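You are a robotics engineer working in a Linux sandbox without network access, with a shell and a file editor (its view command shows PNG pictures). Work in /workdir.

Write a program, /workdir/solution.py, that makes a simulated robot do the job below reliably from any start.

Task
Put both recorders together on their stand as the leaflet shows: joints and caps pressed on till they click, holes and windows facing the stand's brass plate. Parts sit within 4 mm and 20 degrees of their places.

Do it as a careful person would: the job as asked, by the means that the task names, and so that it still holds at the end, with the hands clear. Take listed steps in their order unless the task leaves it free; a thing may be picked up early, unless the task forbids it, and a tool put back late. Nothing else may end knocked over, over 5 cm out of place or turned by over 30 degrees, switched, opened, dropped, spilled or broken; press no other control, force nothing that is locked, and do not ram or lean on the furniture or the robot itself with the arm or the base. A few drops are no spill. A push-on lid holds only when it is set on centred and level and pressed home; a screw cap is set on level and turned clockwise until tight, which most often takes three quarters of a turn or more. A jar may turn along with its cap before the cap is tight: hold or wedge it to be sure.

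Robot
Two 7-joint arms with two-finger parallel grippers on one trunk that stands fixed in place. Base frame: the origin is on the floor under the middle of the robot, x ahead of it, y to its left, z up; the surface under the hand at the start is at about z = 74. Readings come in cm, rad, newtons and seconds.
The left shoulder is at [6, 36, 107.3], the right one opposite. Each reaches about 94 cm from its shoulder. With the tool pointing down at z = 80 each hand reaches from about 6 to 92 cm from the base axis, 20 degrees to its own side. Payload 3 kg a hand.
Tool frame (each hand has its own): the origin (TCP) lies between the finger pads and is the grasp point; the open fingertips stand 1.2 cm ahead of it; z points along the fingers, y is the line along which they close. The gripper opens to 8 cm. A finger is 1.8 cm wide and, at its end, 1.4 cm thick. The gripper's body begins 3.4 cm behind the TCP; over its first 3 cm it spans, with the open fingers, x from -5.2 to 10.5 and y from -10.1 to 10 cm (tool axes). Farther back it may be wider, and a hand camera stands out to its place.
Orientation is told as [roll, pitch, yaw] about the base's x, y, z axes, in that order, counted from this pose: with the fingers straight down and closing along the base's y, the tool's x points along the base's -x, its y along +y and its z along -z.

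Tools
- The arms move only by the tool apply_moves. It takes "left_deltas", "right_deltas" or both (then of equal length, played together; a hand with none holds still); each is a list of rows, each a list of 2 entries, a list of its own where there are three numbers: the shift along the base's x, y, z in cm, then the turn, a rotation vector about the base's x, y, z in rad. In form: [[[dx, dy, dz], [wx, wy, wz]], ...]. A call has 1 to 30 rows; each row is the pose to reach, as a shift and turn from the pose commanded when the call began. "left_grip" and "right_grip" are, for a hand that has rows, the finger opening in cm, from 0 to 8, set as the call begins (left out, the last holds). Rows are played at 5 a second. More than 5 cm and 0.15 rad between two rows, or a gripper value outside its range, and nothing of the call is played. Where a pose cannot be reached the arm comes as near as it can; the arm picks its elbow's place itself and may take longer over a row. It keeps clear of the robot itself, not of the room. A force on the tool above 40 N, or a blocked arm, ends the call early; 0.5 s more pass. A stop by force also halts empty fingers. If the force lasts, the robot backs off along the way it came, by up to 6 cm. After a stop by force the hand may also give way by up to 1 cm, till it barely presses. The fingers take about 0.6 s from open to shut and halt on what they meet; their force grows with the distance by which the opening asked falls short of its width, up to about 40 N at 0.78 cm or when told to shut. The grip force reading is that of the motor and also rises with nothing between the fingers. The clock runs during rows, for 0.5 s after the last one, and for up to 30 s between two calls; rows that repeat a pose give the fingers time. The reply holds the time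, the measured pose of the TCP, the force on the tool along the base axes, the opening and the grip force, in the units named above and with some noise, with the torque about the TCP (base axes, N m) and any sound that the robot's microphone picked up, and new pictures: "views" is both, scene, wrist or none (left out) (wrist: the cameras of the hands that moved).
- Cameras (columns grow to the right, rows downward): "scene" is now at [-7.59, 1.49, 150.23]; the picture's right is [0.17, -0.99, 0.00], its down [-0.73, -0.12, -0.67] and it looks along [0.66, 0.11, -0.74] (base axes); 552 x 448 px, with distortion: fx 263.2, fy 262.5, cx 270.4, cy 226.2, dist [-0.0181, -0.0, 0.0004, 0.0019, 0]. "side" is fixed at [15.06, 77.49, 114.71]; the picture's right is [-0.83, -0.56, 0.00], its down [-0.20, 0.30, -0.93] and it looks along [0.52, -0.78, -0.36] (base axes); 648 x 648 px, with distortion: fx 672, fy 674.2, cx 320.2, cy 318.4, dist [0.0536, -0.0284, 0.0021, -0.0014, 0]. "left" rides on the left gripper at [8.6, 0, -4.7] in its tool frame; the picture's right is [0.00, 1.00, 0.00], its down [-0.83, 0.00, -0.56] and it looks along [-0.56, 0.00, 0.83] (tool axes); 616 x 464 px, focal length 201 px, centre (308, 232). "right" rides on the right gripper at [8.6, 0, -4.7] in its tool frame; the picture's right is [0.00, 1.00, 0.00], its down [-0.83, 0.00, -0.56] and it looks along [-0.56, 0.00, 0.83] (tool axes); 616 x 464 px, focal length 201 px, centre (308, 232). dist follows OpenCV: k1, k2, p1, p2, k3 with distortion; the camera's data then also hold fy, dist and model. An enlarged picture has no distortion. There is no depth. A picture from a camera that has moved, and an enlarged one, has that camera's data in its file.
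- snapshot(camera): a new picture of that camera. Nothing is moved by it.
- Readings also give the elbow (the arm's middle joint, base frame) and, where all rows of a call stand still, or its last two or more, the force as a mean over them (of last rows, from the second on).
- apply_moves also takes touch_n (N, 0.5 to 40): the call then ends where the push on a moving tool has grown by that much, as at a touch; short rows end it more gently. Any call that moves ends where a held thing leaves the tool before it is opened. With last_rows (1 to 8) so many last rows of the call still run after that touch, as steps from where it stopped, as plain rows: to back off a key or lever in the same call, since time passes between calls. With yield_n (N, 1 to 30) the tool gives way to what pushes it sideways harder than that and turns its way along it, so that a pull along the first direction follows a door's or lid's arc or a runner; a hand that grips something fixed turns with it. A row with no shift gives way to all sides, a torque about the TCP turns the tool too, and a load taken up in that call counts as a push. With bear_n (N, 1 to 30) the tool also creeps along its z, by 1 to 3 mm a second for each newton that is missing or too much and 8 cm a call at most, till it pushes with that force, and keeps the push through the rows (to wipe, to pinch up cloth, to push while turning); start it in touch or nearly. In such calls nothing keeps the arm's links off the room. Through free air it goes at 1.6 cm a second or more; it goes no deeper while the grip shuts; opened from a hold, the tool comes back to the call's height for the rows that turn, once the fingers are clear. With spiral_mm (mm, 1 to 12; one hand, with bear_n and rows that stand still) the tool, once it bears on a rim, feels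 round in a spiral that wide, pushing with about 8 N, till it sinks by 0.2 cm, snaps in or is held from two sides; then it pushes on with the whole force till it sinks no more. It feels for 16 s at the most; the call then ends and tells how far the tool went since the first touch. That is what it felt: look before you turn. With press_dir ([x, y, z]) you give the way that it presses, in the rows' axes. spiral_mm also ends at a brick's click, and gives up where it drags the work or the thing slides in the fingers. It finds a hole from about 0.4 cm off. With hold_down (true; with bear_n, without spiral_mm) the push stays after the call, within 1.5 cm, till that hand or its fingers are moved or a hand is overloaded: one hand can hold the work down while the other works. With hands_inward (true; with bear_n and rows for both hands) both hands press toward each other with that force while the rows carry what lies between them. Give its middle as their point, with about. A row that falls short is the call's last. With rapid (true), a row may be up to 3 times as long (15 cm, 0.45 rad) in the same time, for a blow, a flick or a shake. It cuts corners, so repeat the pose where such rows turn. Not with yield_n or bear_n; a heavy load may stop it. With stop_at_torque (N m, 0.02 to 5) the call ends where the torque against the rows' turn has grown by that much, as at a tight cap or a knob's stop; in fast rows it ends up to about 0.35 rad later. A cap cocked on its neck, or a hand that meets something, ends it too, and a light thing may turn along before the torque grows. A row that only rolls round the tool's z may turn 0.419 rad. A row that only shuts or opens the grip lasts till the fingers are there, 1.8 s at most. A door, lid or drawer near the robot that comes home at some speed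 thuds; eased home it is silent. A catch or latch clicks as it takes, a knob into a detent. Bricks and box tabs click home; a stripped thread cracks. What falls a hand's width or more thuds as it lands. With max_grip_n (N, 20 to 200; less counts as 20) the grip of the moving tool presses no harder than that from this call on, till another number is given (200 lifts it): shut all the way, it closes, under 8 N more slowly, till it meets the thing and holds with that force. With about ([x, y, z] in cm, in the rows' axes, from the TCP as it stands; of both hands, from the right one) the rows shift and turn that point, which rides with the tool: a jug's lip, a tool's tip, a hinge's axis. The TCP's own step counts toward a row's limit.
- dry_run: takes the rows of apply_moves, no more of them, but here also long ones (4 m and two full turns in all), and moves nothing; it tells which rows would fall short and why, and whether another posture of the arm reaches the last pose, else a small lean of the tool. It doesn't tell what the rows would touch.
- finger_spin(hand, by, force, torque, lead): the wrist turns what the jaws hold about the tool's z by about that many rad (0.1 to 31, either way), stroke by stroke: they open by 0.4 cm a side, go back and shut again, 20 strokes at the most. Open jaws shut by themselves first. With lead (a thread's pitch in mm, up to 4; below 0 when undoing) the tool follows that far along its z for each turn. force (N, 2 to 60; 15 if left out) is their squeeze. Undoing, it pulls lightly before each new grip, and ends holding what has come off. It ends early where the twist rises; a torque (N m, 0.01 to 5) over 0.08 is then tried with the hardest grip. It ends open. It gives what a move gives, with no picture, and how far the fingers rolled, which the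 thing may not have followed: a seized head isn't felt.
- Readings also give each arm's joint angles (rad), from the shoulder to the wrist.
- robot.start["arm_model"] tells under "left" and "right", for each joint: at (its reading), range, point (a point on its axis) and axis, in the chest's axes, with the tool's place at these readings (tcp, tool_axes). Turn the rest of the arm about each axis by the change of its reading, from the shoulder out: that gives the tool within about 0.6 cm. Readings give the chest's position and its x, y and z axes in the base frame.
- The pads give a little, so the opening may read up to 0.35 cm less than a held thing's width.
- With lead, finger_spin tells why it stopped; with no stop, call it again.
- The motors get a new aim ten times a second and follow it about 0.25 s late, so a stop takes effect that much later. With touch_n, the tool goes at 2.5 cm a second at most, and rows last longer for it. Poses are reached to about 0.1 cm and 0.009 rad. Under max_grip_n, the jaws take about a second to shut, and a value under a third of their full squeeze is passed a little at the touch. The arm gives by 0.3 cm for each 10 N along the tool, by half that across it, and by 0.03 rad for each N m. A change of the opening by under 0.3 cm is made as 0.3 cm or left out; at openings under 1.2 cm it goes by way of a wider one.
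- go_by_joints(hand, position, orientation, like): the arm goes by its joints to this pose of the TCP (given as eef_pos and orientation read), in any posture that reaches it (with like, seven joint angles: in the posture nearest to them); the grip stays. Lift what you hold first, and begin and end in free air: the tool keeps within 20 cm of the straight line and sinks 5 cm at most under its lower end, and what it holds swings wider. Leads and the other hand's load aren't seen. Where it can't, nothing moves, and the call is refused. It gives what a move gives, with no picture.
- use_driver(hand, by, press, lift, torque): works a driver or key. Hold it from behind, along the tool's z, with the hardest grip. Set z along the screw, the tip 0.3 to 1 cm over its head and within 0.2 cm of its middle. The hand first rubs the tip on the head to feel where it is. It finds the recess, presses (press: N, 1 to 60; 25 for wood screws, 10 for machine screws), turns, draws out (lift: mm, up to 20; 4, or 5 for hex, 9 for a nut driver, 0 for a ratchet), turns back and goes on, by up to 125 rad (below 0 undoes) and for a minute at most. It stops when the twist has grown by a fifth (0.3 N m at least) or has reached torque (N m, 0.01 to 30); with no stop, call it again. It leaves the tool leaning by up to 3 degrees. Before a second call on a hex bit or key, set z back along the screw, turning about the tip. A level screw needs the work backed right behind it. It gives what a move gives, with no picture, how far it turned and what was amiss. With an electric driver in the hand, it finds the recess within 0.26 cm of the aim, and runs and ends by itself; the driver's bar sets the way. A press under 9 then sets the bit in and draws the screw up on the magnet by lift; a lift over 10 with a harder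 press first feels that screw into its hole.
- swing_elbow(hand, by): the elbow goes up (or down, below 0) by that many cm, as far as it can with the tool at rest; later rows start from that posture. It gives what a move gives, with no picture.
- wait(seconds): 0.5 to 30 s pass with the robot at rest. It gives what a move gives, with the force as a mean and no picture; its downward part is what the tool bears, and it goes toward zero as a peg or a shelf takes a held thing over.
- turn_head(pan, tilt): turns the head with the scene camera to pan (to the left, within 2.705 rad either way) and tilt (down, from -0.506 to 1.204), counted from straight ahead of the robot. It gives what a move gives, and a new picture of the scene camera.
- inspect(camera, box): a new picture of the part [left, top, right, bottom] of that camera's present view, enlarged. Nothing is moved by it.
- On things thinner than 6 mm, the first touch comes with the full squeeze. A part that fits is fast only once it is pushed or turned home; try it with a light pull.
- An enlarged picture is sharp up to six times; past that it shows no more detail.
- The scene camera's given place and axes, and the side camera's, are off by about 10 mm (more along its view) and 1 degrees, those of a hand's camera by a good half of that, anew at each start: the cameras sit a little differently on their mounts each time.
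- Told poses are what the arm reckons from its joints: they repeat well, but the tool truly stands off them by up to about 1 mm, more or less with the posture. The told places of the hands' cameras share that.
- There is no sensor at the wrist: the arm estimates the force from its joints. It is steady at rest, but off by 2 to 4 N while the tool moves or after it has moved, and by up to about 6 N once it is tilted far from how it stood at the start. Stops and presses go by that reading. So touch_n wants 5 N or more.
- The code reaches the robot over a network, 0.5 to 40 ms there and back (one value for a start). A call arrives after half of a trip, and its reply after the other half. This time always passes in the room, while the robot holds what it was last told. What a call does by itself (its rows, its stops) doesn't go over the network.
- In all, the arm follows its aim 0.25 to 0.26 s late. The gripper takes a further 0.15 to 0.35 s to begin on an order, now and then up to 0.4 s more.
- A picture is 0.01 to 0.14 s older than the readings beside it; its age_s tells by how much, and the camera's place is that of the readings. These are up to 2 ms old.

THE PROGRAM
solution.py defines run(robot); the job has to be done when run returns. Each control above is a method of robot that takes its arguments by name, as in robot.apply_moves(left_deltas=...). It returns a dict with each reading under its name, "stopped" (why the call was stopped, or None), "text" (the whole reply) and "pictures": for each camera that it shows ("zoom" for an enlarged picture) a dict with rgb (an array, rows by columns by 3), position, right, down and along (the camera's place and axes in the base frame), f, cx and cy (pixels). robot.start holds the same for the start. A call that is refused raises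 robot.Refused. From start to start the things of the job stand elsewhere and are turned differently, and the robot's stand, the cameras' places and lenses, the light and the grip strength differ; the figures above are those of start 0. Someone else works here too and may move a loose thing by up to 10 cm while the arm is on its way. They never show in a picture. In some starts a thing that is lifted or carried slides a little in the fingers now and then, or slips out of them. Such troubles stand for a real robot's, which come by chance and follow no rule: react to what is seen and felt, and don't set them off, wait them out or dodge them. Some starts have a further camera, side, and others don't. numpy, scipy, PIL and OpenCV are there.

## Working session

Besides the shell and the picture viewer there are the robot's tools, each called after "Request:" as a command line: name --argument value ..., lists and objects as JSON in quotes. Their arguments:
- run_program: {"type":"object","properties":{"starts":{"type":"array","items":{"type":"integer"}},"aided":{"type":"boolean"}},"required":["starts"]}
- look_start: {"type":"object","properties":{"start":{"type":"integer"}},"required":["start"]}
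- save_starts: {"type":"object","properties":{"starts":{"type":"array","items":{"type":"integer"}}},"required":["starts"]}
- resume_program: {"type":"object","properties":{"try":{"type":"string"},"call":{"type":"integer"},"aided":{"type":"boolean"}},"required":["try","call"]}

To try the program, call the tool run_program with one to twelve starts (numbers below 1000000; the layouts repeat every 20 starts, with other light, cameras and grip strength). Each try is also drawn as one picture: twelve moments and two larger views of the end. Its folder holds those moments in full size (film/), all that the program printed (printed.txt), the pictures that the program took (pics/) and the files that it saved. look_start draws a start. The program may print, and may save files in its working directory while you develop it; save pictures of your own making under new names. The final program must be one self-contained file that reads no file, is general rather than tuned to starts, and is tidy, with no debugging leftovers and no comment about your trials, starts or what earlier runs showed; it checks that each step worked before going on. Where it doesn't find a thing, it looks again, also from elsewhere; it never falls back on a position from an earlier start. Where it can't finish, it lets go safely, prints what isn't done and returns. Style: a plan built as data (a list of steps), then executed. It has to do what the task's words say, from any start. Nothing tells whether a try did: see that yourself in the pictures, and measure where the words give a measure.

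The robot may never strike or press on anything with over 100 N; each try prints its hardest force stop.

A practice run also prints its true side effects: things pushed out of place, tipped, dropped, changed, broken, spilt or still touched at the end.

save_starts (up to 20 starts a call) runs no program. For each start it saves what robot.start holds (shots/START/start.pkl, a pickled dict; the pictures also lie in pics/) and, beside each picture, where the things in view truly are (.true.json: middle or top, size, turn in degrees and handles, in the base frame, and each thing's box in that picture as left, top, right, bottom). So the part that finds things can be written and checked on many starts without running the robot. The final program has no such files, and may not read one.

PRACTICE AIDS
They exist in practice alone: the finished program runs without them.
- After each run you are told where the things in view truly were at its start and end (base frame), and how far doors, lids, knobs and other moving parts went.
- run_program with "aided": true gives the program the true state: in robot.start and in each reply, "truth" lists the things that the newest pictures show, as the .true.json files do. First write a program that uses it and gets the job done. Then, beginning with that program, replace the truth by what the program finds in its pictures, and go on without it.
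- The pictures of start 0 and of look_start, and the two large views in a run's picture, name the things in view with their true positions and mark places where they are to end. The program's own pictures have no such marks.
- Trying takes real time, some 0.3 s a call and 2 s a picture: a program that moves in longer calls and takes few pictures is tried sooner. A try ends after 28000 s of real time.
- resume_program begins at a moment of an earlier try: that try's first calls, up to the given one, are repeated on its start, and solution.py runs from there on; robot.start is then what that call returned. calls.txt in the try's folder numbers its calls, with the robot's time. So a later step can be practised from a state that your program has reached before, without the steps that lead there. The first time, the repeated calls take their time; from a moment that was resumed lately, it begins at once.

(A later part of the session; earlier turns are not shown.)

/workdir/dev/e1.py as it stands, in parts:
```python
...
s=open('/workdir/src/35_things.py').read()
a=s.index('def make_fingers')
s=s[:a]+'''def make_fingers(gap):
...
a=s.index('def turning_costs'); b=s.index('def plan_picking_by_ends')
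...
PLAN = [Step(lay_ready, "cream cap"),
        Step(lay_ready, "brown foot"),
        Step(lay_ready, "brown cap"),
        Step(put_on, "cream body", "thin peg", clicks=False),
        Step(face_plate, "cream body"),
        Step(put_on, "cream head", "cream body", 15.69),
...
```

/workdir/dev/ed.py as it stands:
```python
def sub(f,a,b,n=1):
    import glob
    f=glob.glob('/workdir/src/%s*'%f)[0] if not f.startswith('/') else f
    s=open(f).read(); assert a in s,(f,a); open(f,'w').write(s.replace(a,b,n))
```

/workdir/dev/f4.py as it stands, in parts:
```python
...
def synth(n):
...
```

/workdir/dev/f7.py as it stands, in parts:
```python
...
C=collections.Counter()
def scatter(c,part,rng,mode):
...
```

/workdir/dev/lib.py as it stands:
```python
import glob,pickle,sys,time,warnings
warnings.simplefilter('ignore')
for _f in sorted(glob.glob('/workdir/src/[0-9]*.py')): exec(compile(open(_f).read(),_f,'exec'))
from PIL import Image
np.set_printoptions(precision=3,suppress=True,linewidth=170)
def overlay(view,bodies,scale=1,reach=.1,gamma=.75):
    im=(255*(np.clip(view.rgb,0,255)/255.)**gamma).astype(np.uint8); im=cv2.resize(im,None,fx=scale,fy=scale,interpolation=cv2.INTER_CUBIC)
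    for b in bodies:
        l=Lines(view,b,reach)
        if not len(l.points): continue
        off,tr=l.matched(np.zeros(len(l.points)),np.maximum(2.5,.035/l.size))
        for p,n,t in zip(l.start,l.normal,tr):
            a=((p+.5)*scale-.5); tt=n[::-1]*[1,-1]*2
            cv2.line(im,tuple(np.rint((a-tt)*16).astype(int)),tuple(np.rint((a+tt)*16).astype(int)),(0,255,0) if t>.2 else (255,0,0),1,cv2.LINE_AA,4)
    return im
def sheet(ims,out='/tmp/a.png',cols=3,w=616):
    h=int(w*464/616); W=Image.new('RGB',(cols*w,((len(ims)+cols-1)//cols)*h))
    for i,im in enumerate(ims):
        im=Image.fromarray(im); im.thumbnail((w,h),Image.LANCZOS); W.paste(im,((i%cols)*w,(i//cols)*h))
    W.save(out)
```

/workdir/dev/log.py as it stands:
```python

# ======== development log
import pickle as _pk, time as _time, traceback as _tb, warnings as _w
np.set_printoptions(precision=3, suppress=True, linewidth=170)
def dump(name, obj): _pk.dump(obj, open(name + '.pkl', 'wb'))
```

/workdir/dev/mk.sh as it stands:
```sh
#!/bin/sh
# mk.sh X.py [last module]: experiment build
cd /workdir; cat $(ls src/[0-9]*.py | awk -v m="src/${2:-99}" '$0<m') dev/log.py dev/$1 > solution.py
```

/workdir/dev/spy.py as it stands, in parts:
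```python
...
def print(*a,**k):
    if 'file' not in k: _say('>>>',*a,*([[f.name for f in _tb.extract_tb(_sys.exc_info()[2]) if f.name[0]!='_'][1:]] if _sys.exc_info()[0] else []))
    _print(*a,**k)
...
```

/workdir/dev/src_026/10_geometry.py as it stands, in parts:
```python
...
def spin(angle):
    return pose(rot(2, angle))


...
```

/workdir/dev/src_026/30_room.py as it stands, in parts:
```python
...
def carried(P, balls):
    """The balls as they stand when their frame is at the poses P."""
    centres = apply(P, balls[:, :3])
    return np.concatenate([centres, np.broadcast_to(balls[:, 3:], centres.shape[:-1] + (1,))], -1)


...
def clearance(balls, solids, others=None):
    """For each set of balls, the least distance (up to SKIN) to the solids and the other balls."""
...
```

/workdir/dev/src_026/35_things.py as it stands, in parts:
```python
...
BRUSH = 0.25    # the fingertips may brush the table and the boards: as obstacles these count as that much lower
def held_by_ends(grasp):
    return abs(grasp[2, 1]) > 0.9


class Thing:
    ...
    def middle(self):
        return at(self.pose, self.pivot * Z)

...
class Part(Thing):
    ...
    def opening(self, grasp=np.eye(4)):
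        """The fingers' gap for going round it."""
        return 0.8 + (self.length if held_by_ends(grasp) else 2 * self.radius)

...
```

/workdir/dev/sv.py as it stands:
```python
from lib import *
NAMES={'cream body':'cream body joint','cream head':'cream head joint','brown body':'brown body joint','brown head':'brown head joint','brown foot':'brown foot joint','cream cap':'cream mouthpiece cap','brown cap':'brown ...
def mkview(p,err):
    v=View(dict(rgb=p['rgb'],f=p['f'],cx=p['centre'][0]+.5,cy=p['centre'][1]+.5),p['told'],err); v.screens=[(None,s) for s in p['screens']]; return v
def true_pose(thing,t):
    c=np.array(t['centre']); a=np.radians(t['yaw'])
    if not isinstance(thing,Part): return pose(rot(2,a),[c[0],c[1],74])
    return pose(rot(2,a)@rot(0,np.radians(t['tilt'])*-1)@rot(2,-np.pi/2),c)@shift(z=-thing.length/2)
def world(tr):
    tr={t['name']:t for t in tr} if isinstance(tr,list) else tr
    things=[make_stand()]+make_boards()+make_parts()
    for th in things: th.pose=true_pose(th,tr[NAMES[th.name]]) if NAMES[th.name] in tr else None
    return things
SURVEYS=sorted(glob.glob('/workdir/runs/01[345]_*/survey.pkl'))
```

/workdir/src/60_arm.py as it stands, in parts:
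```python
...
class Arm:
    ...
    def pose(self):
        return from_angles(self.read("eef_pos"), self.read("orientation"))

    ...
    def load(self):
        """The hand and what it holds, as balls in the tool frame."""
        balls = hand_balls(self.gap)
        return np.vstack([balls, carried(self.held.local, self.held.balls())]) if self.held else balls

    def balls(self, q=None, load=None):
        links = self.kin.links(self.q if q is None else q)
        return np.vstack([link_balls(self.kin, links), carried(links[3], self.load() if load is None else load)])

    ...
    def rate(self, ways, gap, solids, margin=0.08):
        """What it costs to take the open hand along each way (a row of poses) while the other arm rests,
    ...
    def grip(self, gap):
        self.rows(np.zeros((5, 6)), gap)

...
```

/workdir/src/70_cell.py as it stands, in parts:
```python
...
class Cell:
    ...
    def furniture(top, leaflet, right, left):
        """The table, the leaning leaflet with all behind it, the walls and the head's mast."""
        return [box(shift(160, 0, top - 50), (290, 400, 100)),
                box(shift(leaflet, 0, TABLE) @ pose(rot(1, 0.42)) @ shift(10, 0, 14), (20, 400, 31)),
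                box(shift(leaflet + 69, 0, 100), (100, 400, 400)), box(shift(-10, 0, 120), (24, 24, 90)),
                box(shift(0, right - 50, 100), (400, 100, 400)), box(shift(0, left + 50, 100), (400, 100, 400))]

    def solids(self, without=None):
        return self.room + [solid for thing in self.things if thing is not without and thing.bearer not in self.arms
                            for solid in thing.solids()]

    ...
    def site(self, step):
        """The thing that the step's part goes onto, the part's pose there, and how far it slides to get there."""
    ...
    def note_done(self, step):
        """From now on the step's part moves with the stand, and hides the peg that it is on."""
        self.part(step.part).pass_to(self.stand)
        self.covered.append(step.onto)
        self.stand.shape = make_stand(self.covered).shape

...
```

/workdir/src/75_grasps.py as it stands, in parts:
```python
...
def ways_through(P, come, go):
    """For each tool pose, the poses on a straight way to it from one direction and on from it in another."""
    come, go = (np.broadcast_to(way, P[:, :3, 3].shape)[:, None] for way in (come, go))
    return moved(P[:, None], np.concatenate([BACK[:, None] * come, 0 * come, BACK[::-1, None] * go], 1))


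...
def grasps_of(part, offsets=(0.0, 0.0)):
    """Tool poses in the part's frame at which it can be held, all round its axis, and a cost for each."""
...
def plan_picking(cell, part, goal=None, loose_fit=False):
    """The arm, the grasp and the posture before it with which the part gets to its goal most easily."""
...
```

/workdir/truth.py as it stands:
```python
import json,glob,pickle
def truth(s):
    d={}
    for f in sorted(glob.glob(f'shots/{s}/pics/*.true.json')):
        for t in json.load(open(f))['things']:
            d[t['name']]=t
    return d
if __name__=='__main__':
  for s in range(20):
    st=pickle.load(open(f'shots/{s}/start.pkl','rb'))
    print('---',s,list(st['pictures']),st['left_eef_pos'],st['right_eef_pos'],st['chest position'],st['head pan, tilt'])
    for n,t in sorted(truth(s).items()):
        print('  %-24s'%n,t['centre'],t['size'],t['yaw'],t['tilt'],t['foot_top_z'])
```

```bash
cd /workdir/dev; cat > f8.py <<'E'
"""collect ungraspable cases"""
from f7 import *
cases=[]; C=collections.Counter()
for n in map(int,sys.argv[1:]):
    c=synth(n); rng=c.rng
    for st,part in zip([s for s in PLAN if s.onto],c.parts):
        P0=part.pose
        for mode in ('person','person','drop','drop') if not part.cradled else ('person',):
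            part.pose=P0; part.pose=scatter(c,part,rng,mode); part.marks=part.keyed
            try: arm,g,q=lib.plan_picking(c,part); r='ends' if held_by_ends(g) else 'ok'
            except Trouble: r='FAIL'
            C[mode,part.cradled,r]+=1
            if r=='FAIL':
                B=carried(part.pose,part.balls()); print(n,mode,part.name,(part.middle-c.middle).round(1),part.middle[:2].round(),part.pose[:2,2].round(1),[(t.name,round(float(d),1)) for t in c.things if t is not part and (d:=clearance(B,t.solids()[t in c.boards:]))<2],flush=True)
                cases.append((n,part.name,[t.pose for t in c.things])); pickle.dump(cases,open('/workdir/dev/hard_%s.pkl'%sys.argv[1],'wb'))
        part.pose=c.site(st)[1]; c.note_done(st)
print(C)
E
export OMP_NUM_THREADS=1; timeout 560 python3 f8.py $(seq 20 44) > /tmp/f1.txt 2>&1 & timeout 560 python3 f8.py $(seq 50 74) > /tmp/f2.txt 2>&1; wait; cat /tmp/f1.txt /tmp/f2.txt | cut -c1-250
```

```text
21 drop cream cap [ 7.8 23.4  1.7] [78. 28.] [0.8 0.6] [('descant board', 0.9), ('brown head', 0.6)]
23 person brown foot [12.3 14.8  1.6] [83.  7.] [ 0.4 -0.9] []
23 person brown foot [13.9  9.1  1.6] [84.  2.] [-0. -1.] []
29 person brown head [13.7 22.1  2.2] [82. 22.] [-0.  1.] []
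30 drop brown foot [14.3  6.3  1.6] [81. -2.] [ 0.3 -1. ] []
34 drop brown cap [2.  0.7 1.5] [77. -4.] [0.9 0.4] [('stand', 0.3)]
36 person brown head [14.2 19.5  2.2] [80. 27.] [-0.2 -1. ] []
42 drop brown cap [6.2 2.6 1.5] [73. 10.] [-0.3 -1. ] [('stand', 1.2)]
Counter({('person', np.False_, 'ok'): 147, ('drop', np.False_, 'ok'): 143, ('person', np.True_, 'ok'): 98, ('drop', np.False_, 'FAIL'): 4, ('drop', np.False_, 'ends'): 3, ('person', np.False_, 'FAIL'): 2, ('person', np.True_, 'FAIL'): 2, ('person', n
51 person brown foot [11.  11.7  1.6] [76.  7.] [-0.6  0.8] [('stand', 1.5)]
58 person brown head [14.1 21.4  2.2] [89. 16.] [-0.2 -1. ] []
59 person brown head [13.7 25.1  2.2] [88. 17.] [ 0.1 -1. ] []
61 drop cream cap [12.8 24.2  1.1] [86. 28.] [0.4 0.9] []
61 person brown cap [ 8.6 -5.8  1.5] [82. -2.] [-0.9 -0.5] [('stand', 1.6)]
62 drop cream cap [11.7  5.5  1.1] [84. 11.] [-0.7  0.7] []
70 person brown cap [ 13.9 -23.    1.5] [ 86. -27.] [-0.1 -1. ] []
73 person cream head [ 12.  -23.6   1.8] [ 76. -28.] [ 0.3 -0.9] [('cream cap', 1.7)]
73 drop brown cap [14.5 -2.8  1.5] [79. -7.] [-0.3  0.9] []
Counter({('person', np.False_, 'ok'): 142, ('drop', np.False_, 'ok'): 140, ('person', np.True_, 'ok'): 97, ('drop', np.False_, 'ends'): 7, ('person', np.False_, 'ends'): 5, ('person', np.False_, 'FAIL'): 3, ('person', np.True_, 'FAIL'): 3, ('drop', n
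```

```bash
cd /workdir/dev; cat > f9.py <<'E'
from f7 import *
def cases():
    for f in sorted(glob.glob('/workdir/dev/hard_*.pkl')):
        for n,name,poses in pickle.load(open(f,'rb')):
            c=synth(n)
            for t,P in zip(c.things,poses): t.pose=P
            yield n,c,c.part(name)
def can(c,part):
    try: arm,g,q=lib.plan_picking(c,part); return 'E' if held_by_ends(g) else 'ok'
    except Trouble: return '-'
def rough(c,part,amount):
    g,f=grasps_of(part); out=0
    g=g[np.argsort(f)[:3000]]
    G=np.concatenate([g@spin(s*amount) for s in (1,-1)])
    P=part.pose@G; gap=min(8,part.opening()/np.cos(amount)+1.8*np.tan(amount))
    return sum(np.isfinite(a.rate(ways_through(P,-P[:,:3,2],Z),gap,c.solids(part))[0]).sum() for a in c.arms)
if __name__=='__main__':
  for k,(n,c,part) in enumerate(cases()):
    if k%2!=int(sys.argv[1]): continue
    x,y,_=c.middle; r=[rough(c,part,a) for a in (.45,.7)]
    for d in (1.5,3,30):
        c.room=c.furniture(74-BRUSH,x+16.3+d,y-63,y+75); r.append(can(c,part))
    print(n,part.name,(part.middle-c.middle).round(1)[:2],part.middle[:2].round(),part.pose[:2,2].round(1),*r,flush=True)
E
export OMP_NUM_THREADS=1; timeout 560 python3 f9.py 0 > /tmp/f1.txt 2>&1 & timeout 560 python3 f9.py 1 > /tmp/f2.txt 2>&1; wait; cat /tmp/f1.txt /tmp/f2.txt | sort -n| cut -c1-250; cat > y3.py <<'E'
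from fake import *
for n in range(20):
    tr=truth(n); m=np.mean([tr[k]['centre'] for k in tr if 'parts board' in k],0)
    print(n,m[:2].round(),[(k[:14],(np.array(v['centre'])-m).round()[:2].tolist(),*([v['yaw'],v['size']] if 'leaflet' in k else [])) for k,v in tr.items() if k not in NAMES.values() and 'closet' not in k])
E
python3 y3.py | cut -c1-250
```

```text
21 cream cap [ 7.8 23.4] [78. 28.] [0.8 0.6] 4 8 - - -
23 brown foot [12.3 14.8] [83.  7.] [ 0.4 -0.9] 0 0 ok ok ok
23 brown foot [13.9  9.1] [84.  2.] [-0. -1.] 0 0 - - -
29 brown head [13.7 22.1] [82. 22.] [-0.  1.] 0 0 ok ok ok
30 brown foot [14.3  6.3] [81. -2.] [ 0.3 -1. ] 0 1 ok ok ok
34 brown cap [2.  0.7] [77. -4.] [0.9 0.4] 0 0 - ok -
36 brown head [14.2 19.5] [80. 27.] [-0.2 -1. ] 0 0 ok ok ok
42 brown cap [6.2 2.6] [73. 10.] [-0.3 -1. ] 0 0 - - -
51 brown foot [11.  11.7] [76.  7.] [-0.6  0.8] 2 0 ok ok ok
58 brown head [14.1 21.4] [89. 16.] [-0.2 -1. ] 0 0 ok ok ok
59 brown head [13.7 25.1] [88. 17.] [ 0.1 -1. ] 0 1 ok ok ok
61 brown cap [ 8.6 -5.8] [82. -2.] [-0.9 -0.5] 0 0 - - -
61 cream cap [12.8 24.2] [86. 28.] [0.4 0.9] 0 0 - ok ok
62 cream cap [11.7  5.5] [84. 11.] [-0.7  0.7] 0 0 - - -
70 brown cap [ 13.9 -23. ] [ 86. -27.] [-0.1 -1. ] 0 0 E E ok
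73 brown cap [14.5 -2.8] [79. -7.] [-0.3  0.9] 0 0 - - ok
73 cream head [ 12.  -23.6] [ 76. -28.] [ 0.3 -0.9] 1 9 ok ok ok
0 [63.  9.] [('recorder leafl', [29.0, -2.0], -83.0, [42.0, 19.3, 26.5])]
1 [74.  4.] [('recorder leafl', [26.0, -7.0], -90.0, [42.0, 19.3, 26.5])]
2 [77. -1.] []
3 [60.  5.] [('recorder leafl', [27.0, -3.0], -87.0, [42.0, 19.3, 26.5]), ('orange jotter', [27.0, -56.0]), ('black jotter', [27.0, -56.0])]
4 [69.  1.] []
5 [75.  1.] []
6 [ 59. -10.] [('yellow paint b', [33.0, 36.0]), ('blue paint bot', [34.0, 28.0]), ('red paint bott', [34.0, 45.0])]
7 [61.  8.] []
8 [69.  5.] []
9 [68.  0.] [('yellow paint b', [29.0, 36.0]), ('recorder leafl', [26.0, -8.0], -89.0, [42.0, 19.3, 26.5]), ('blue paint bot', [30.0, 28.0]), ('red paint bott', [30.0, 44.0])]
10 [75. -5.] []
11 [69. -5.] []
12 [ 75. -10.] []
13 [74.  3.] []
14 [63.  8.] [('recorder leafl', [29.0, -14.0], -96.0, [42.0, 19.3, 26.5])]
15 [70. -7.] []
16 [66.  4.] [('recorder leafl', [27.0, -2.0], -85.0, [42.0, 19.3, 26.5])]
17 [66.  2.] [('recorder leafl', [27.0, -3.0], -89.0, [42.0, 19.3, 26.5])]
18 [66. -6.] [('recorder leafl', [28.0, -3.0], -89.0, [42.0, 19.3, 26.5])]
19 [61. -1.] []
```

```bash
cd /workdir/dev; cat > e2.py <<'E'
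from ed import sub
sub('70','''                part.bearer = part.local = None
''','''                part.bearer = part.local = None
                arm.grip(part.opening())
''')
E
python3 e2.py; cd ..; sh dev/mk.sh spy.py; python3 -c "import solution" && rm -f log.txt
```

```text
(no output)
```

Request:
run_program --starts '[260,262,265,266,268,269,270,271,273,274,276,277]' --aided true

```text
start 260: the program ran to its end; ended at 631 s after 467 calls; force stops 0; side effects: none; picture: runs/028_start260/film.png
truly, at the start (base frame, cm): recorder stand middle [56.7, 8.6, 76.9], turned -55.0 degrees; cream body joint middle [63.3, -22.5, 76.4], turned -89.0 degrees; brown foot joint middle [52.2, 27.3, 77.5], turned -106.0 degrees; cream head joint middle [67.1, -11.4, 76.4], turned -89.0 degrees; cream mouthpiece cap middle [73.1, -7.1, 75.7], turned 98.0 degrees; brown body joint middle [63.4, 38.9, 76.6], turned -94.0 degrees; brown head joint middle [67.5, 29.6, 76.7], turned -93.0 degrees; brown mouthpiece cap middle [56.6, -7.2, 76.0], turned 46.0 degrees; sopranino parts board middle [63.3, -16.5, 75.2], turned -89.0 degrees; descant parts board middle [63.4, 34.4, 75.3], turned -94.0 degrees
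truly, at the end (base frame, cm): recorder stand middle [56.7, 8.6, 76.9], turned -55.0 degrees; cream body joint middle [60.2, 4.9, 85.0], turned -55.0 degrees; brown foot joint middle [54.5, 13.1, 79.5], turned -46.0 degrees; cream head joint middle [60.2, 4.9, 96.6], turned -55.0 degrees; cream mouthpiece cap middle [60.2, 4.9, 100.2], turned -171.0 degrees; brown body joint middle [54.5, 13.1, 90.1], turned -44.0 degrees; brown head joint middle [54.5, 13.1, 103.2], turned -44.0 degrees; brown mouthpiece cap middle [54.5, 13.1, 107.9], turned -28.0 degrees; closet door middle [32.7, -61.6, 105.6], slid to 88.0 (shut 0.0, open 88.0); descant parts board middle [63.4, 34.4, 75.3], turned -94.0 degrees
truly, parts that move: closet door slides from 0 (shut) to 880 (open) mm: 880 at the start, 880 to 880 on the way, 880 at the end
Done: lay ready (cream cap).
Done: lay ready (brown foot).
Done: lay ready (brown cap).
Done: put on (cream body).
Done: face plate (cream body).
Done: put on (cream head).
Done: put on (cream cap).
Done: put on (brown foot).
Done: face plate (brown foot).
Done: put on (brown body).
Done: face plate (brown body).
Done: put on (brown head).
Done: put on (brown cap).
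Done: face plate (cream body).
Done: face plate (brown body).

start 262: the program ran to its end; ended at 689 s after 503 calls; force stops 0; side effects: none; picture: runs/028_start262/film.png
truly, at the start (base frame, cm): recorder stand middle [75.6, 2.2, 76.9], turned -16.0 degrees; cream body joint middle [75.3, -33.0, 76.4], turned -85.0 degrees; brown foot joint middle [69.9, 17.8, 77.5], turned -132.0 degrees; cream head joint middle [78.3, -21.7, 76.4], turned -85.0 degrees; cream mouthpiece cap middle [79.2, -16.3, 75.5], turned -18.0 degrees; brown body joint middle [78.8, 29.5, 76.6], turned -96.0 degrees; brown head joint middle [82.4, 20.0, 76.7], turned -96.0 degrees; brown mouthpiece cap middle [65.1, -25.8, 76.0], turned 100.0 degrees; descant parts board middle [78.6, 24.9, 75.3], turned -96.0 degrees; sopranino parts board middle [74.8, -27.1, 75.2], turned -85.0 degrees
truly, at the end (base frame, cm): recorder stand middle [75.6, 2.2, 76.9], turned -16.0 degrees; cream body joint middle [80.6, 1.6, 85.0], turned -17.0 degrees; brown foot joint middle [71.1, 4.3, 79.5], turned -16.0 degrees; cream head joint middle [80.6, 1.6, 96.6], turned -17.0 degrees; cream mouthpiece cap middle [80.6, 1.6, 100.2], turned 173.0 degrees; brown body joint middle [71.1, 4.3, 90.1], turned -14.0 degrees; brown head joint middle [71.1, 4.4, 103.2], turned -16.0 degrees; brown mouthpiece cap middle [71.1, 4.4, 107.9], turned -167.0 degrees; closet door middle [42.7, -71.6, 105.6], slid to 88.0 (shut 0.0, open 88.0)
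truly, parts that move: closet door slides from 0 (shut) to 880 (open) mm: 880 at the start, 880 to 880 on the way, 880 at the end
Done: lay ready (cream cap).
Done: lay ready (brown foot).
Done: lay ready (brown cap).
Done: put on (cream body).
Done: face plate (cream body).
Done: put on (cream head).
Done: put on (cream cap).
Done: put on (brown foot).
Done: face plate (brown foot).
Done: put on (brown body).
Done: face plate (brown body).
Done: put on (brown head).
Done: put on (brown cap).
Done: face plate (cream body).
Done: face plate (brown body).

start 265: the program ran to its end; ended at 744 s after 544 calls; force stops 0; side effects: none; picture: runs/028_start265/film.png
truly, at the start (base frame, cm): recorder stand middle [65.1, 0.9, 76.9], turned -14.0 degrees; cream body joint middle [75.1, -31.8, 76.4], turned -99.0 degrees; brown foot joint middle [82.0, 34.0, 77.5], turned 73.0 degrees; cream head joint middle [80.8, -21.7, 76.4], turned -99.0 degrees; cream mouthpiece cap middle [82.5, -27.2, 75.7], turned 177.0 degrees; brown body joint middle [75.6, 31.8, 76.6], turned -115.0 degrees; brown head joint middle [76.0, 21.7, 76.7], turned -115.0 degrees; brown mouthpiece cap middle [76.5, -26.6, 76.0], turned -171.0 degrees; descant parts board middle [73.9, 27.5, 75.3], turned -115.0 degrees; sopranino parts board middle [76.1, -26.0, 75.2], turned -99.0 degrees
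truly, at the end (base frame, cm): recorder stand middle [65.1, 0.9, 76.9], turned -14.0 degrees; cream body joint middle [70.2, 0.5, 85.0], turned -14.0 degrees; brown foot joint middle [60.4, 3.0, 79.5], turned -14.0 degrees; cream head joint middle [70.2, 0.5, 96.6], turned -12.0 degrees; cream mouthpiece cap middle [70.2, 0.5, 100.2], turned -162.0 degrees; brown body joint middle [60.4, 3.0, 90.1], turned -14.0 degrees; brown head joint middle [60.4, 3.0, 103.2], turned -15.0 degrees; brown mouthpiece cap middle [60.4, 3.0, 107.9], turned -179.0 degrees; closet door middle [42.7, -71.6, 105.6], slid to 88.0 (shut 0.0, open 88.0)
truly, parts that move: closet door slides from 0 (shut) to 880 (open) mm: 880 at the start, 880 to 880 on the way, 880 at the end
Done: lay ready (cream cap).
Done: lay ready (brown foot).
Done: lay ready (brown cap).
Done: put on (cream body).
Done: face plate (cream body).
Done: put on (cream head).
Done: put on (cream cap).
Done: put on (brown foot).
Done: face plate (brown foot).
Done: put on (brown body).
Done: face plate (brown body).
Done: put on (brown head).
Done: put on (brown cap).
Done: face plate (cream body).
Done: face plate (brown body).

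start 266: the program ran to its end; ended at 661 s after 491 calls; force stops 0; side effects: none; picture: runs/028_start266/film.png
truly, at the start (base frame, cm): recorder stand middle [56.3, -7.1, 76.9], turned -23.0 degrees; cream body joint middle [60.2, -41.8, 76.4], turned -85.0 degrees; brown foot joint middle [47.6, 2.8, 75.4], turned 159.0 degrees; cream head joint middle [63.2, -30.5, 76.4], turned -85.0 degrees; cream mouthpiece cap middle [60.3, -21.2, 75.1], turned 83.0 degrees; brown body joint middle [58.2, 20.0, 76.6], turned -90.0 degrees; brown head joint middle [62.9, 11.0, 76.7], turned -90.0 degrees; brown mouthpiece cap middle [50.6, -33.9, 76.0], turned -24.0 degrees; sopranino parts board middle [59.7, -35.8, 75.2], turned -85.0 degrees; descant parts board middle [58.5, 15.5, 75.3], turned -90.0 degrees; yellow paint bottle middle [91.8, 26.3, 81.8], turned -82.0 degrees; blue paint bottle middle [93.0, 18.1, 81.8], turned -68.0 degrees; red paint bottle middle [93.0, 34.5, 81.8], turned -96.0 degrees; recorder leaflet middle [87.9, -10.2, 87.3], turned -89.0 degrees
truly, at the end (base frame, cm): recorder stand middle [56.3, -7.1, 76.9], turned -23.0 degrees; cream body joint middle [61.2, -8.4, 85.0], turned -25.0 degrees; brown foot joint middle [52.0, -4.4, 79.5], turned -21.0 degrees; cream head joint middle [61.2, -8.4, 96.6], turned -23.0 degrees; cream mouthpiece cap middle [61.2, -8.4, 100.2], turned 97.0 degrees; brown body joint middle [52.0, -4.4, 90.1], turned -22.0 degrees; brown head joint middle [52.0, -4.4, 103.3], turned -23.0 degrees; brown mouthpiece cap middle [52.0, -4.4, 108.0], turned -177.0 degrees; sopranino parts board middle [59.7, -35.8, 75.2], turned -85.0 degrees
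truly, parts that move: closet door slides from 0 (shut) to 880 (open) mm: 880 at the start, 880 to 880 on the way, 880 at the end
Done: lay ready (cream cap).
Done: lay ready (brown foot).
Done: lay ready (brown cap).
Done: put on (cream body).
Done: face plate (cream body).
Done: put on (cream head).
Done: put on (cream cap).
Done: put on (brown foot).
Done: face plate (brown foot).
Done: put on (brown body).
Done: face plate (brown body).
Done: put on (brown head).
brown cap: the brown cap is not where it was
brown cap: the brown cap is not where it was
Done: put on (brown cap).
Done: face plate (cream body).
Done: face plate (brown body).

start 268: the program ran to its end; ended at 665 s after 507 calls; force stops 0; side effects: none; picture: runs/028_start268/film.png
truly, at the start (base frame, cm): recorder stand middle [66.9, 7.9, 76.9], turned -81.0 degrees; cream body joint middle [68.8, -25.6, 76.4], turned -86.0 degrees; brown foot joint middle [61.6, 21.9, 77.5], turned -17.0 degrees; cream head joint middle [72.1, -14.4, 76.4], turned -86.0 degrees; cream mouthpiece cap middle [65.1, -9.8, 75.5], turned 4.0 degrees; brown body joint middle [68.6, 34.1, 76.6], turned -90.0 degrees; brown head joint middle [73.2, 25.1, 76.7], turned -90.0 degrees; brown mouthpiece cap middle [57.6, -12.1, 76.0], turned 81.0 degrees; sopranino parts board middle [68.5, -19.7, 75.2], turned -86.0 degrees; descant parts board middle [68.9, 29.6, 75.3], turned -90.0 degrees; recorder leaflet middle [93.6, 4.2, 87.3], turned -96.0 degrees
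truly, at the end (base frame, cm): recorder stand middle [66.8, 8.0, 76.9], turned -81.0 degrees; cream body joint middle [68.4, 3.2, 85.0], turned -81.0 degrees; brown foot joint middle [66.7, 13.0, 79.5], turned -82.0 degrees; cream head joint middle [68.4, 3.2, 96.7], turned -81.0 degrees; cream mouthpiece cap middle [68.4, 3.2, 100.3], turned -160.0 degrees; brown body joint middle [66.8, 13.0, 90.1], turned -80.0 degrees; brown head joint middle [66.8, 12.9, 103.2], turned -80.0 degrees; brown mouthpiece cap middle [66.8, 12.9, 107.9], turned 17.0 degrees; closet door middle [37.7, -66.6, 105.6], slid to 88.0 (shut 0.0, open 88.0)
truly, parts that move: closet door slides from 0 (shut) to 880 (open) mm: 880 at the start, 880 to 880 on the way, 880 at the end
Done: lay ready (cream cap).
Done: lay ready (brown foot).
Done: lay ready (brown cap).
Done: put on (cream body).
Done: face plate (cream body).
Done: put on (cream head).
Done: put on (cream cap).
Done: put on (brown foot).
Done: face plate (brown foot).
Done: put on (brown body).
Done: face plate (brown body).
Done: put on (brown head).
brown cap: the brown cap slipped out of the fingers
Done: put on (brown cap).
Done: face plate (cream body).
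Done: face plate (brown body).

start 269: the program ran to its end; ended at 738 s after 559 calls; force stops 0; side effects: none; picture: runs/028_start269/film.png
truly, at the start (base frame, cm): recorder stand middle [59.5, -1.8, 76.9], turned -19.0 degrees; cream body joint middle [65.2, -30.8, 76.4], turned -97.0 degrees; brown foot joint middle [60.5, 18.3, 77.5], turned -113.0 degrees; cream head joint middle [70.5, -20.3, 76.4], turned -97.0 degrees; cream mouthpiece cap middle [53.4, -14.7, 75.1], turned 6.0 degrees; brown body joint middle [68.7, 30.2, 76.6], turned -87.0 degrees; brown head joint middle [73.9, 21.5, 76.7], turned -87.0 degrees; brown mouthpiece cap middle [73.1, -9.2, 75.4], turned -111.0 degrees; sopranino parts board middle [66.0, -24.8, 75.2], turned -97.0 degrees; descant parts board middle [69.3, 25.7, 75.3], turned -87.0 degrees; recorder leaflet middle [93.9, -7.5, 87.3], turned -89.0 degrees
truly, at the end (base frame, cm): recorder stand middle [59.5, -1.8, 76.9], turned -19.0 degrees; cream body joint middle [64.5, -2.7, 85.0], turned -18.0 degrees; brown foot joint middle [55.0, 0.6, 79.5], turned -19.0 degrees; cream head joint middle [64.5, -2.6, 96.7], turned -18.0 degrees; cream mouthpiece cap middle [64.5, -2.6, 100.2], turned 72.0 degrees; brown body joint middle [55.0, 0.6, 90.1], turned -16.0 degrees; brown head joint middle [55.0, 0.6, 103.3], turned -19.0 degrees; brown mouthpiece cap middle [54.9, 0.5, 108.0], turned -170.0 degrees; closet door middle [32.7, -71.6, 105.6], slid to 88.0 (shut 0.0, open 88.0)
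truly, parts that move: closet door slides from 0 (shut) to 880 (open) mm: 880 at the start, 880 to 880 on the way, 880 at the end
Done: lay ready (cream cap).
brown foot: the brown foot is not where it was
Done: lay ready (brown foot).
Done: lay ready (brown cap).
Done: put on (cream body).
Done: face plate (cream body).
Done: put on (cream head).
Done: put on (cream cap).
Done: put on (brown foot).
Done: face plate (brown foot).
Done: put on (brown body).
Done: face plate (brown body).
Done: put on (brown head).
Done: put on (brown cap).
Done: face plate (cream body).
Done: face plate (brown body).

start 270: the program ran to its end; ended at 856 s after 647 calls; force stops 0; side effects: none; picture: runs/028_start270/film.png
truly, at the start (base frame, cm): recorder stand middle [69.6, -5.0, 76.9], turned -128.0 degrees; cream body joint middle [74.4, -37.3, 76.4], turned -92.0 degrees; brown foot joint middle [72.9, 9.5, 75.4], turned 161.0 degrees; cream head joint middle [78.8, -26.5, 76.4], turned -92.0 degrees; cream mouthpiece cap middle [85.2, -21.3, 75.4], turned -154.0 degrees; brown body joint middle [75.7, 26.4, 76.6], turned -98.0 degrees; brown head joint middle [79.0, 16.8, 76.7], turned -98.0 degrees; brown mouthpiece cap middle [83.8, -31.6, 76.0], turned 44.0 degrees; descant parts board middle [75.3, 21.8, 75.3], turned -98.0 degrees; sopranino parts board middle [74.7, -31.4, 75.2], turned -92.0 degrees
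truly, at the end (base frame, cm): recorder stand middle [69.6, -5.1, 76.9], turned -129.0 degrees; cream body joint middle [67.1, -9.5, 85.0], turned -129.0 degrees; brown foot joint middle [73.3, -1.7, 79.5], turned -128.0 degrees; cream head joint middle [67.1, -9.5, 96.6], turned -129.0 degrees; cream mouthpiece cap middle [67.1, -9.5, 100.2], turned -88.0 degrees; brown body joint middle [73.4, -1.7, 90.1], turned -128.0 degrees; brown head joint middle [73.4, -1.7, 103.2], turned -128.0 degrees; brown mouthpiece cap middle [73.4, -1.7, 107.9], turned 69.0 degrees; closet door middle [42.7, -76.6, 105.6], slid to 88.0 (shut 0.0, open 88.0)
truly, parts that move: closet door slides from 0 (shut) to 880 (open) mm: 880 at the start, 880 to 880 on the way, 880 at the end
Done: lay ready (cream cap).
Done: lay ready (brown foot).
Done: lay ready (brown cap).
Done: put on (cream body).
Done: face plate (cream body).
Done: put on (cream head).
Done: put on (cream cap).
brown foot: the brown foot slipped out of the fingers
Done: put on (brown foot).
Done: face plate (brown foot).
Done: put on (brown body).
Done: face plate (brown body).
Done: put on (brown head).
brown cap: the brown cap is not where it was
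brown cap: the brown cap is not where it was
Done: put on (brown cap).
Done: face plate (cream body).
Done: face plate (brown body).

start 271: the program ran to its end; ended at 750 s after 551 calls; force stops 0; side effects: none; picture: runs/028_start271/film.png
truly, at the start (base frame, cm): recorder stand middle [70.4, -3.0, 76.9], turned -40.0 degrees; cream body joint middle [68.5, -36.7, 76.4], turned -97.0 degrees; brown foot joint middle [76.1, 6.8, 75.4], turned -177.0 degrees; cream head joint middle [73.7, -26.2, 76.4], turned -97.0 degrees; cream mouthpiece cap middle [59.6, -23.4, 75.7], turned 99.0 degrees; brown body joint middle [68.9, 25.4, 76.6], turned -93.0 degrees; brown head joint middle [73.0, 16.1, 76.7], turned -93.0 degrees; brown mouthpiece cap middle [71.9, -31.6, 76.0], turned 87.0 degrees; descant parts board middle [68.9, 20.8, 75.3], turned -93.0 degrees; sopranino parts board middle [69.2, -30.8, 75.2], turned -97.0 degrees
truly, at the end (base frame, cm): recorder stand middle [70.2, -3.0, 76.9], turned -39.0 degrees; cream body joint middle [74.6, -5.6, 85.0], turned -40.0 degrees; brown foot joint middle [66.9, 0.8, 79.5], turned -34.0 degrees; cream head joint middle [74.6, -5.6, 96.6], turned -39.0 degrees; cream mouthpiece cap middle [74.6, -5.6, 100.2], turned 177.0 degrees; brown body joint middle [66.9, 0.8, 90.1], turned -38.0 degrees; brown head joint middle [66.9, 0.8, 103.2], turned -38.0 degrees; brown mouthpiece cap middle [66.9, 0.8, 107.9], turned -160.0 degrees; closet door middle [37.7, -76.6, 105.6], slid to 88.0 (shut 0.0, open 88.0)
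truly, parts that move: closet door slides from 0 (shut) to 880 (open) mm: 880 at the start, 880 to 880 on the way, 880 at the end
Done: lay ready (cream cap).
Done: lay ready (brown foot).
Done: lay ready (brown cap).
Done: put on (cream body).
Done: face plate (cream body).
Done: put on (cream head).
Done: put on (cream cap).
Done: put on (brown foot).
Done: face plate (brown foot).
brown body: the brown body and its place could not be measured
Done: put on (brown body).
Done: face plate (brown body).
Done: put on (brown head).
Done: put on (brown cap).
Done: face plate (cream body).
Done: face plate (brown body).

start 273: the program ran to its end; ended at 923 s after 656 calls; force stops 0; side effects: none; picture: runs/028_start273/film.png
truly, at the start (base frame, cm): recorder stand middle [71.4, 2.6, 76.9], turned 114.0 degrees; cream body joint middle [73.5, -26.5, 76.4], turned -90.0 degrees; brown foot joint middle [70.1, 25.7, 77.5], turned 108.0 degrees; cream head joint middle [77.4, -15.5, 76.4], turned -90.0 degrees; cream mouthpiece cap middle [81.6, -20.0, 75.7], turned -65.0 degrees; brown body joint middle [73.8, 31.5, 76.6], turned -82.0 degrees; brown head joint middle [79.6, 23.2, 76.7], turned -82.0 degrees; brown mouthpiece cap middle [63.3, -19.3, 76.0], turned 178.0 degrees; sopranino parts board middle [73.5, -20.5, 75.2], turned -90.0 degrees; descant parts board middle [74.7, 27.0, 75.3], turned -82.0 degrees
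truly, at the end (base frame, cm): recorder stand middle [71.2, 2.7, 76.9], turned 114.0 degrees; cream body joint middle [68.5, 6.9, 85.0], turned 114.0 degrees; brown foot joint middle [72.5, -2.2, 79.5], turned 110.0 degrees; cream head joint middle [68.5, 6.9, 96.6], turned 113.0 degrees; cream mouthpiece cap middle [68.5, 6.9, 100.2], turned 64.0 degrees; brown body joint middle [72.5, -2.2, 90.1], turned 115.0 degrees; brown head joint middle [72.5, -2.2, 103.2], turned 110.0 degrees; brown mouthpiece cap middle [72.4, -2.2, 107.9], turned 176.0 degrees; closet door middle [42.7, -66.6, 105.6], slid to 88.0 (shut 0.0, open 88.0)
truly, parts that move: closet door slides from 0 (shut) to 880 (open) mm: 880 at the start, 880 to 880 on the way, 880 at the end
Done: lay ready (cream cap).
Done: lay ready (brown foot).
Done: lay ready (brown cap).
Done: put on (cream body).
Done: face plate (cream body).
Done: put on (cream head).
cream cap: the cream cap is not where it was
cream cap: the cream cap is not where it was
Done: put on (cream cap).
Done: put on (brown foot).
Done: face plate (brown foot).
Done: put on (brown body).
Done: face plate (brown body).
Done: put on (brown head).
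Done: put on (brown cap).
Done: face plate (cream body).
Done: face plate (brown body).

start 274: the program ran to its end; ended at 758 s after 561 calls; force stops 0; side effects: none; picture: runs/028_start274/film.png
truly, at the start (base frame, cm): recorder stand middle [58.5, 4.7, 76.9], turned -157.0 degrees; cream body joint middle [63.4, -21.8, 76.4], turned -88.0 degrees; brown foot joint middle [65.7, 16.5, 75.4], turned 155.0 degrees; cream head joint middle [66.9, -10.6, 76.4], turned -88.0 degrees; cream mouthpiece cap middle [62.7, -17.2, 75.7], turned -39.0 degrees; brown body joint middle [63.6, 36.1, 76.6], turned -101.0 degrees; brown head joint middle [66.5, 26.4, 76.7], turned -101.0 degrees; brown mouthpiece cap middle [51.3, -19.3, 75.8], turned -84.0 degrees; sopranino parts board middle [63.2, -15.8, 75.2], turned -88.0 degrees; descant parts board middle [63.1, 31.6, 75.3], turned -101.0 degrees; recorder leaflet middle [91.9, -5.9, 87.3], turned -96.0 degrees
truly, at the end (base frame, cm): recorder stand middle [58.4, 4.8, 76.9], turned -157.0 degrees; cream body joint middle [54.1, 2.0, 85.0], turned -158.0 degrees; brown foot joint middle [63.3, 6.0, 79.5], turned -158.0 degrees; cream head joint middle [54.1, 2.0, 96.6], turned -158.0 degrees; cream mouthpiece cap middle [54.1, 2.0, 100.2], turned -156.0 degrees; brown body joint middle [63.3, 6.0, 90.1], turned -157.0 degrees; brown head joint middle [63.3, 6.0, 103.3], turned -157.0 degrees; brown mouthpiece cap middle [63.3, 6.0, 108.0], turned -76.0 degrees; closet door middle [32.7, -66.6, 105.6], slid to 88.0 (shut 0.0, open 88.0); descant parts board middle [63.1, 31.5, 75.3], turned -101.0 degrees
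truly, parts that move: closet door slides from 0 (shut) to 880 (open) mm: 880 at the start, 880 to 880 on the way, 880 at the end
Done: lay ready (cream cap).
Done: lay ready (brown foot).
Done: lay ready (brown cap).
Done: put on (cream body).
Done: face plate (cream body).
Done: put on (cream head).
cream cap: the cream cap is not where it was
cream cap: the cream cap is not where it was
Done: put on (cream cap).
Done: put on (brown foot).
Done: face plate (brown foot).
Done: put on (brown body).
Done: face plate (brown body).
Done: put on (brown head).
Done: put on (brown cap).
Done: face plate (cream body).
Done: face plate (brown body).

start 276: the program ran to its end; ended at 828 s after 610 calls; force stops 0; side effects: none; picture: runs/028_start276/film.png
truly, at the start (base frame, cm): recorder stand middle [57.7, 2.8, 76.9], turned 4.0 degrees; cream body joint middle [64.4, -27.0, 76.4], turned -92.0 degrees; brown foot joint middle [62.9, 24.2, 77.5], turned 35.0 degrees; cream head joint middle [68.8, -16.2, 76.4], turned -92.0 degrees; cream mouthpiece cap middle [68.6, -12.0, 75.7], turned -54.0 degrees; brown body joint middle [66.9, 33.5, 76.6], turned -84.0 degrees; brown head joint middle [72.4, 25.0, 76.7], turned -84.0 degrees; brown mouthpiece cap middle [55.2, -17.5, 76.0], turned 178.0 degrees; sopranino parts board middle [64.7, -21.1, 75.2], turned -92.0 degrees; descant parts board middle [67.6, 29.0, 75.3], turned -84.0 degrees; recorder leaflet middle [92.8, 2.4, 87.3], turned -85.0 degrees
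truly, at the end (base frame, cm): recorder stand middle [57.7, 2.8, 76.9], turned 4.0 degrees; cream body joint middle [62.6, 4.0, 85.0], turned 0.0 degrees; brown foot joint middle [52.6, 3.2, 79.5], turned 3.0 degrees; cream head joint middle [62.6, 4.0, 96.6], turned 6.0 degrees; cream mouthpiece cap middle [62.6, 4.0, 100.2], turned -17.0 degrees; brown body joint middle [52.6, 3.3, 90.2], turned 6.0 degrees; brown head joint middle [52.6, 3.5, 103.3], turned 4.0 degrees; brown mouthpiece cap middle [52.6, 3.5, 108.0], turned -176.0 degrees; closet door middle [32.7, -66.6, 105.6], slid to 88.0 (shut 0.0, open 88.0)
truly, parts that move: closet door slides from 0 (shut) to 880 (open) mm: 880 at the start, 880 to 880 on the way, 880 at the end
Done: lay ready (cream cap).
Done: lay ready (brown foot).
Done: lay ready (brown cap).
Done: put on (cream body).
Done: face plate (cream body).
Done: put on (cream head).
Done: put on (cream cap).
brown foot: the brown foot slipped out of the fingers
Done: put on (brown foot).
Done: face plate (brown foot).
Done: put on (brown body).
Done: face plate (brown body).
Done: put on (brown head).
Done: put on (brown cap).
Done: face plate (cream body).
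Done: face plate (brown body).

start 277: the program ran to its end; ended at 680 s after 507 calls; force stops 0; side effects: none; picture: runs/028_start277/film.png
truly, at the start (base frame, cm): recorder stand middle [64.8, 2.8, 76.9], turned -20.0 degrees; cream body joint middle [64.6, -27.6, 76.4], turned -90.0 degrees; brown foot joint middle [61.1, 37.6, 75.4], turned 27.0 degrees; cream head joint middle [68.6, -16.5, 76.4], turned -90.0 degrees; cream mouthpiece cap middle [50.6, -21.6, 75.1], turned 24.0 degrees; brown body joint middle [65.3, 29.1, 76.6], turned -78.0 degrees; brown head joint middle [71.8, 21.4, 76.7], turned -77.0 degrees; brown mouthpiece cap middle [73.5, -22.9, 76.0], turned 22.0 degrees; sopranino parts board middle [64.6, -21.6, 75.2], turned -90.0 degrees; descant parts board middle [66.6, 24.8, 75.3], turned -78.0 degrees; recorder leaflet middle [92.9, -1.4, 87.3], turned -89.0 degrees
truly, at the end (base frame, cm): recorder stand middle [64.8, 2.8, 76.9], turned -20.0 degrees; cream body joint middle [69.8, 1.7, 85.0], turned -22.0 degrees; brown foot joint middle [60.4, 5.3, 79.5], turned -21.0 degrees; cream head joint middle [69.8, 1.7, 96.6], turned -21.0 degrees; cream mouthpiece cap middle [69.8, 1.7, 100.2], turned -10.0 degrees; brown body joint middle [60.4, 5.3, 90.1], turned -21.0 degrees; brown head joint middle [60.4, 5.2, 103.3], turned -22.0 degrees; brown mouthpiece cap middle [60.4, 5.2, 108.0], turned 85.0 degrees; closet door middle [32.7, -71.6, 105.6], slid to 88.0 (shut 0.0, open 88.0)
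truly, parts that move: closet door slides from 0 (shut) to 880 (open) mm: 880 at the start, 880 to 880 on the way, 880 at the end
Done: lay ready (cream cap).
Done: lay ready (brown foot).
Done: lay ready (brown cap).
Done: put on (cream body).
Done: face plate (cream body).
Done: put on (cream head).
Done: put on (cream cap).
Done: put on (brown foot).
Done: face plate (brown foot).
Done: put on (brown body).
Done: face plate (brown body).
Done: put on (brown head).
Done: put on (brown cap).
Done: face plate (cream body).
Done: face plate (brown body).
```

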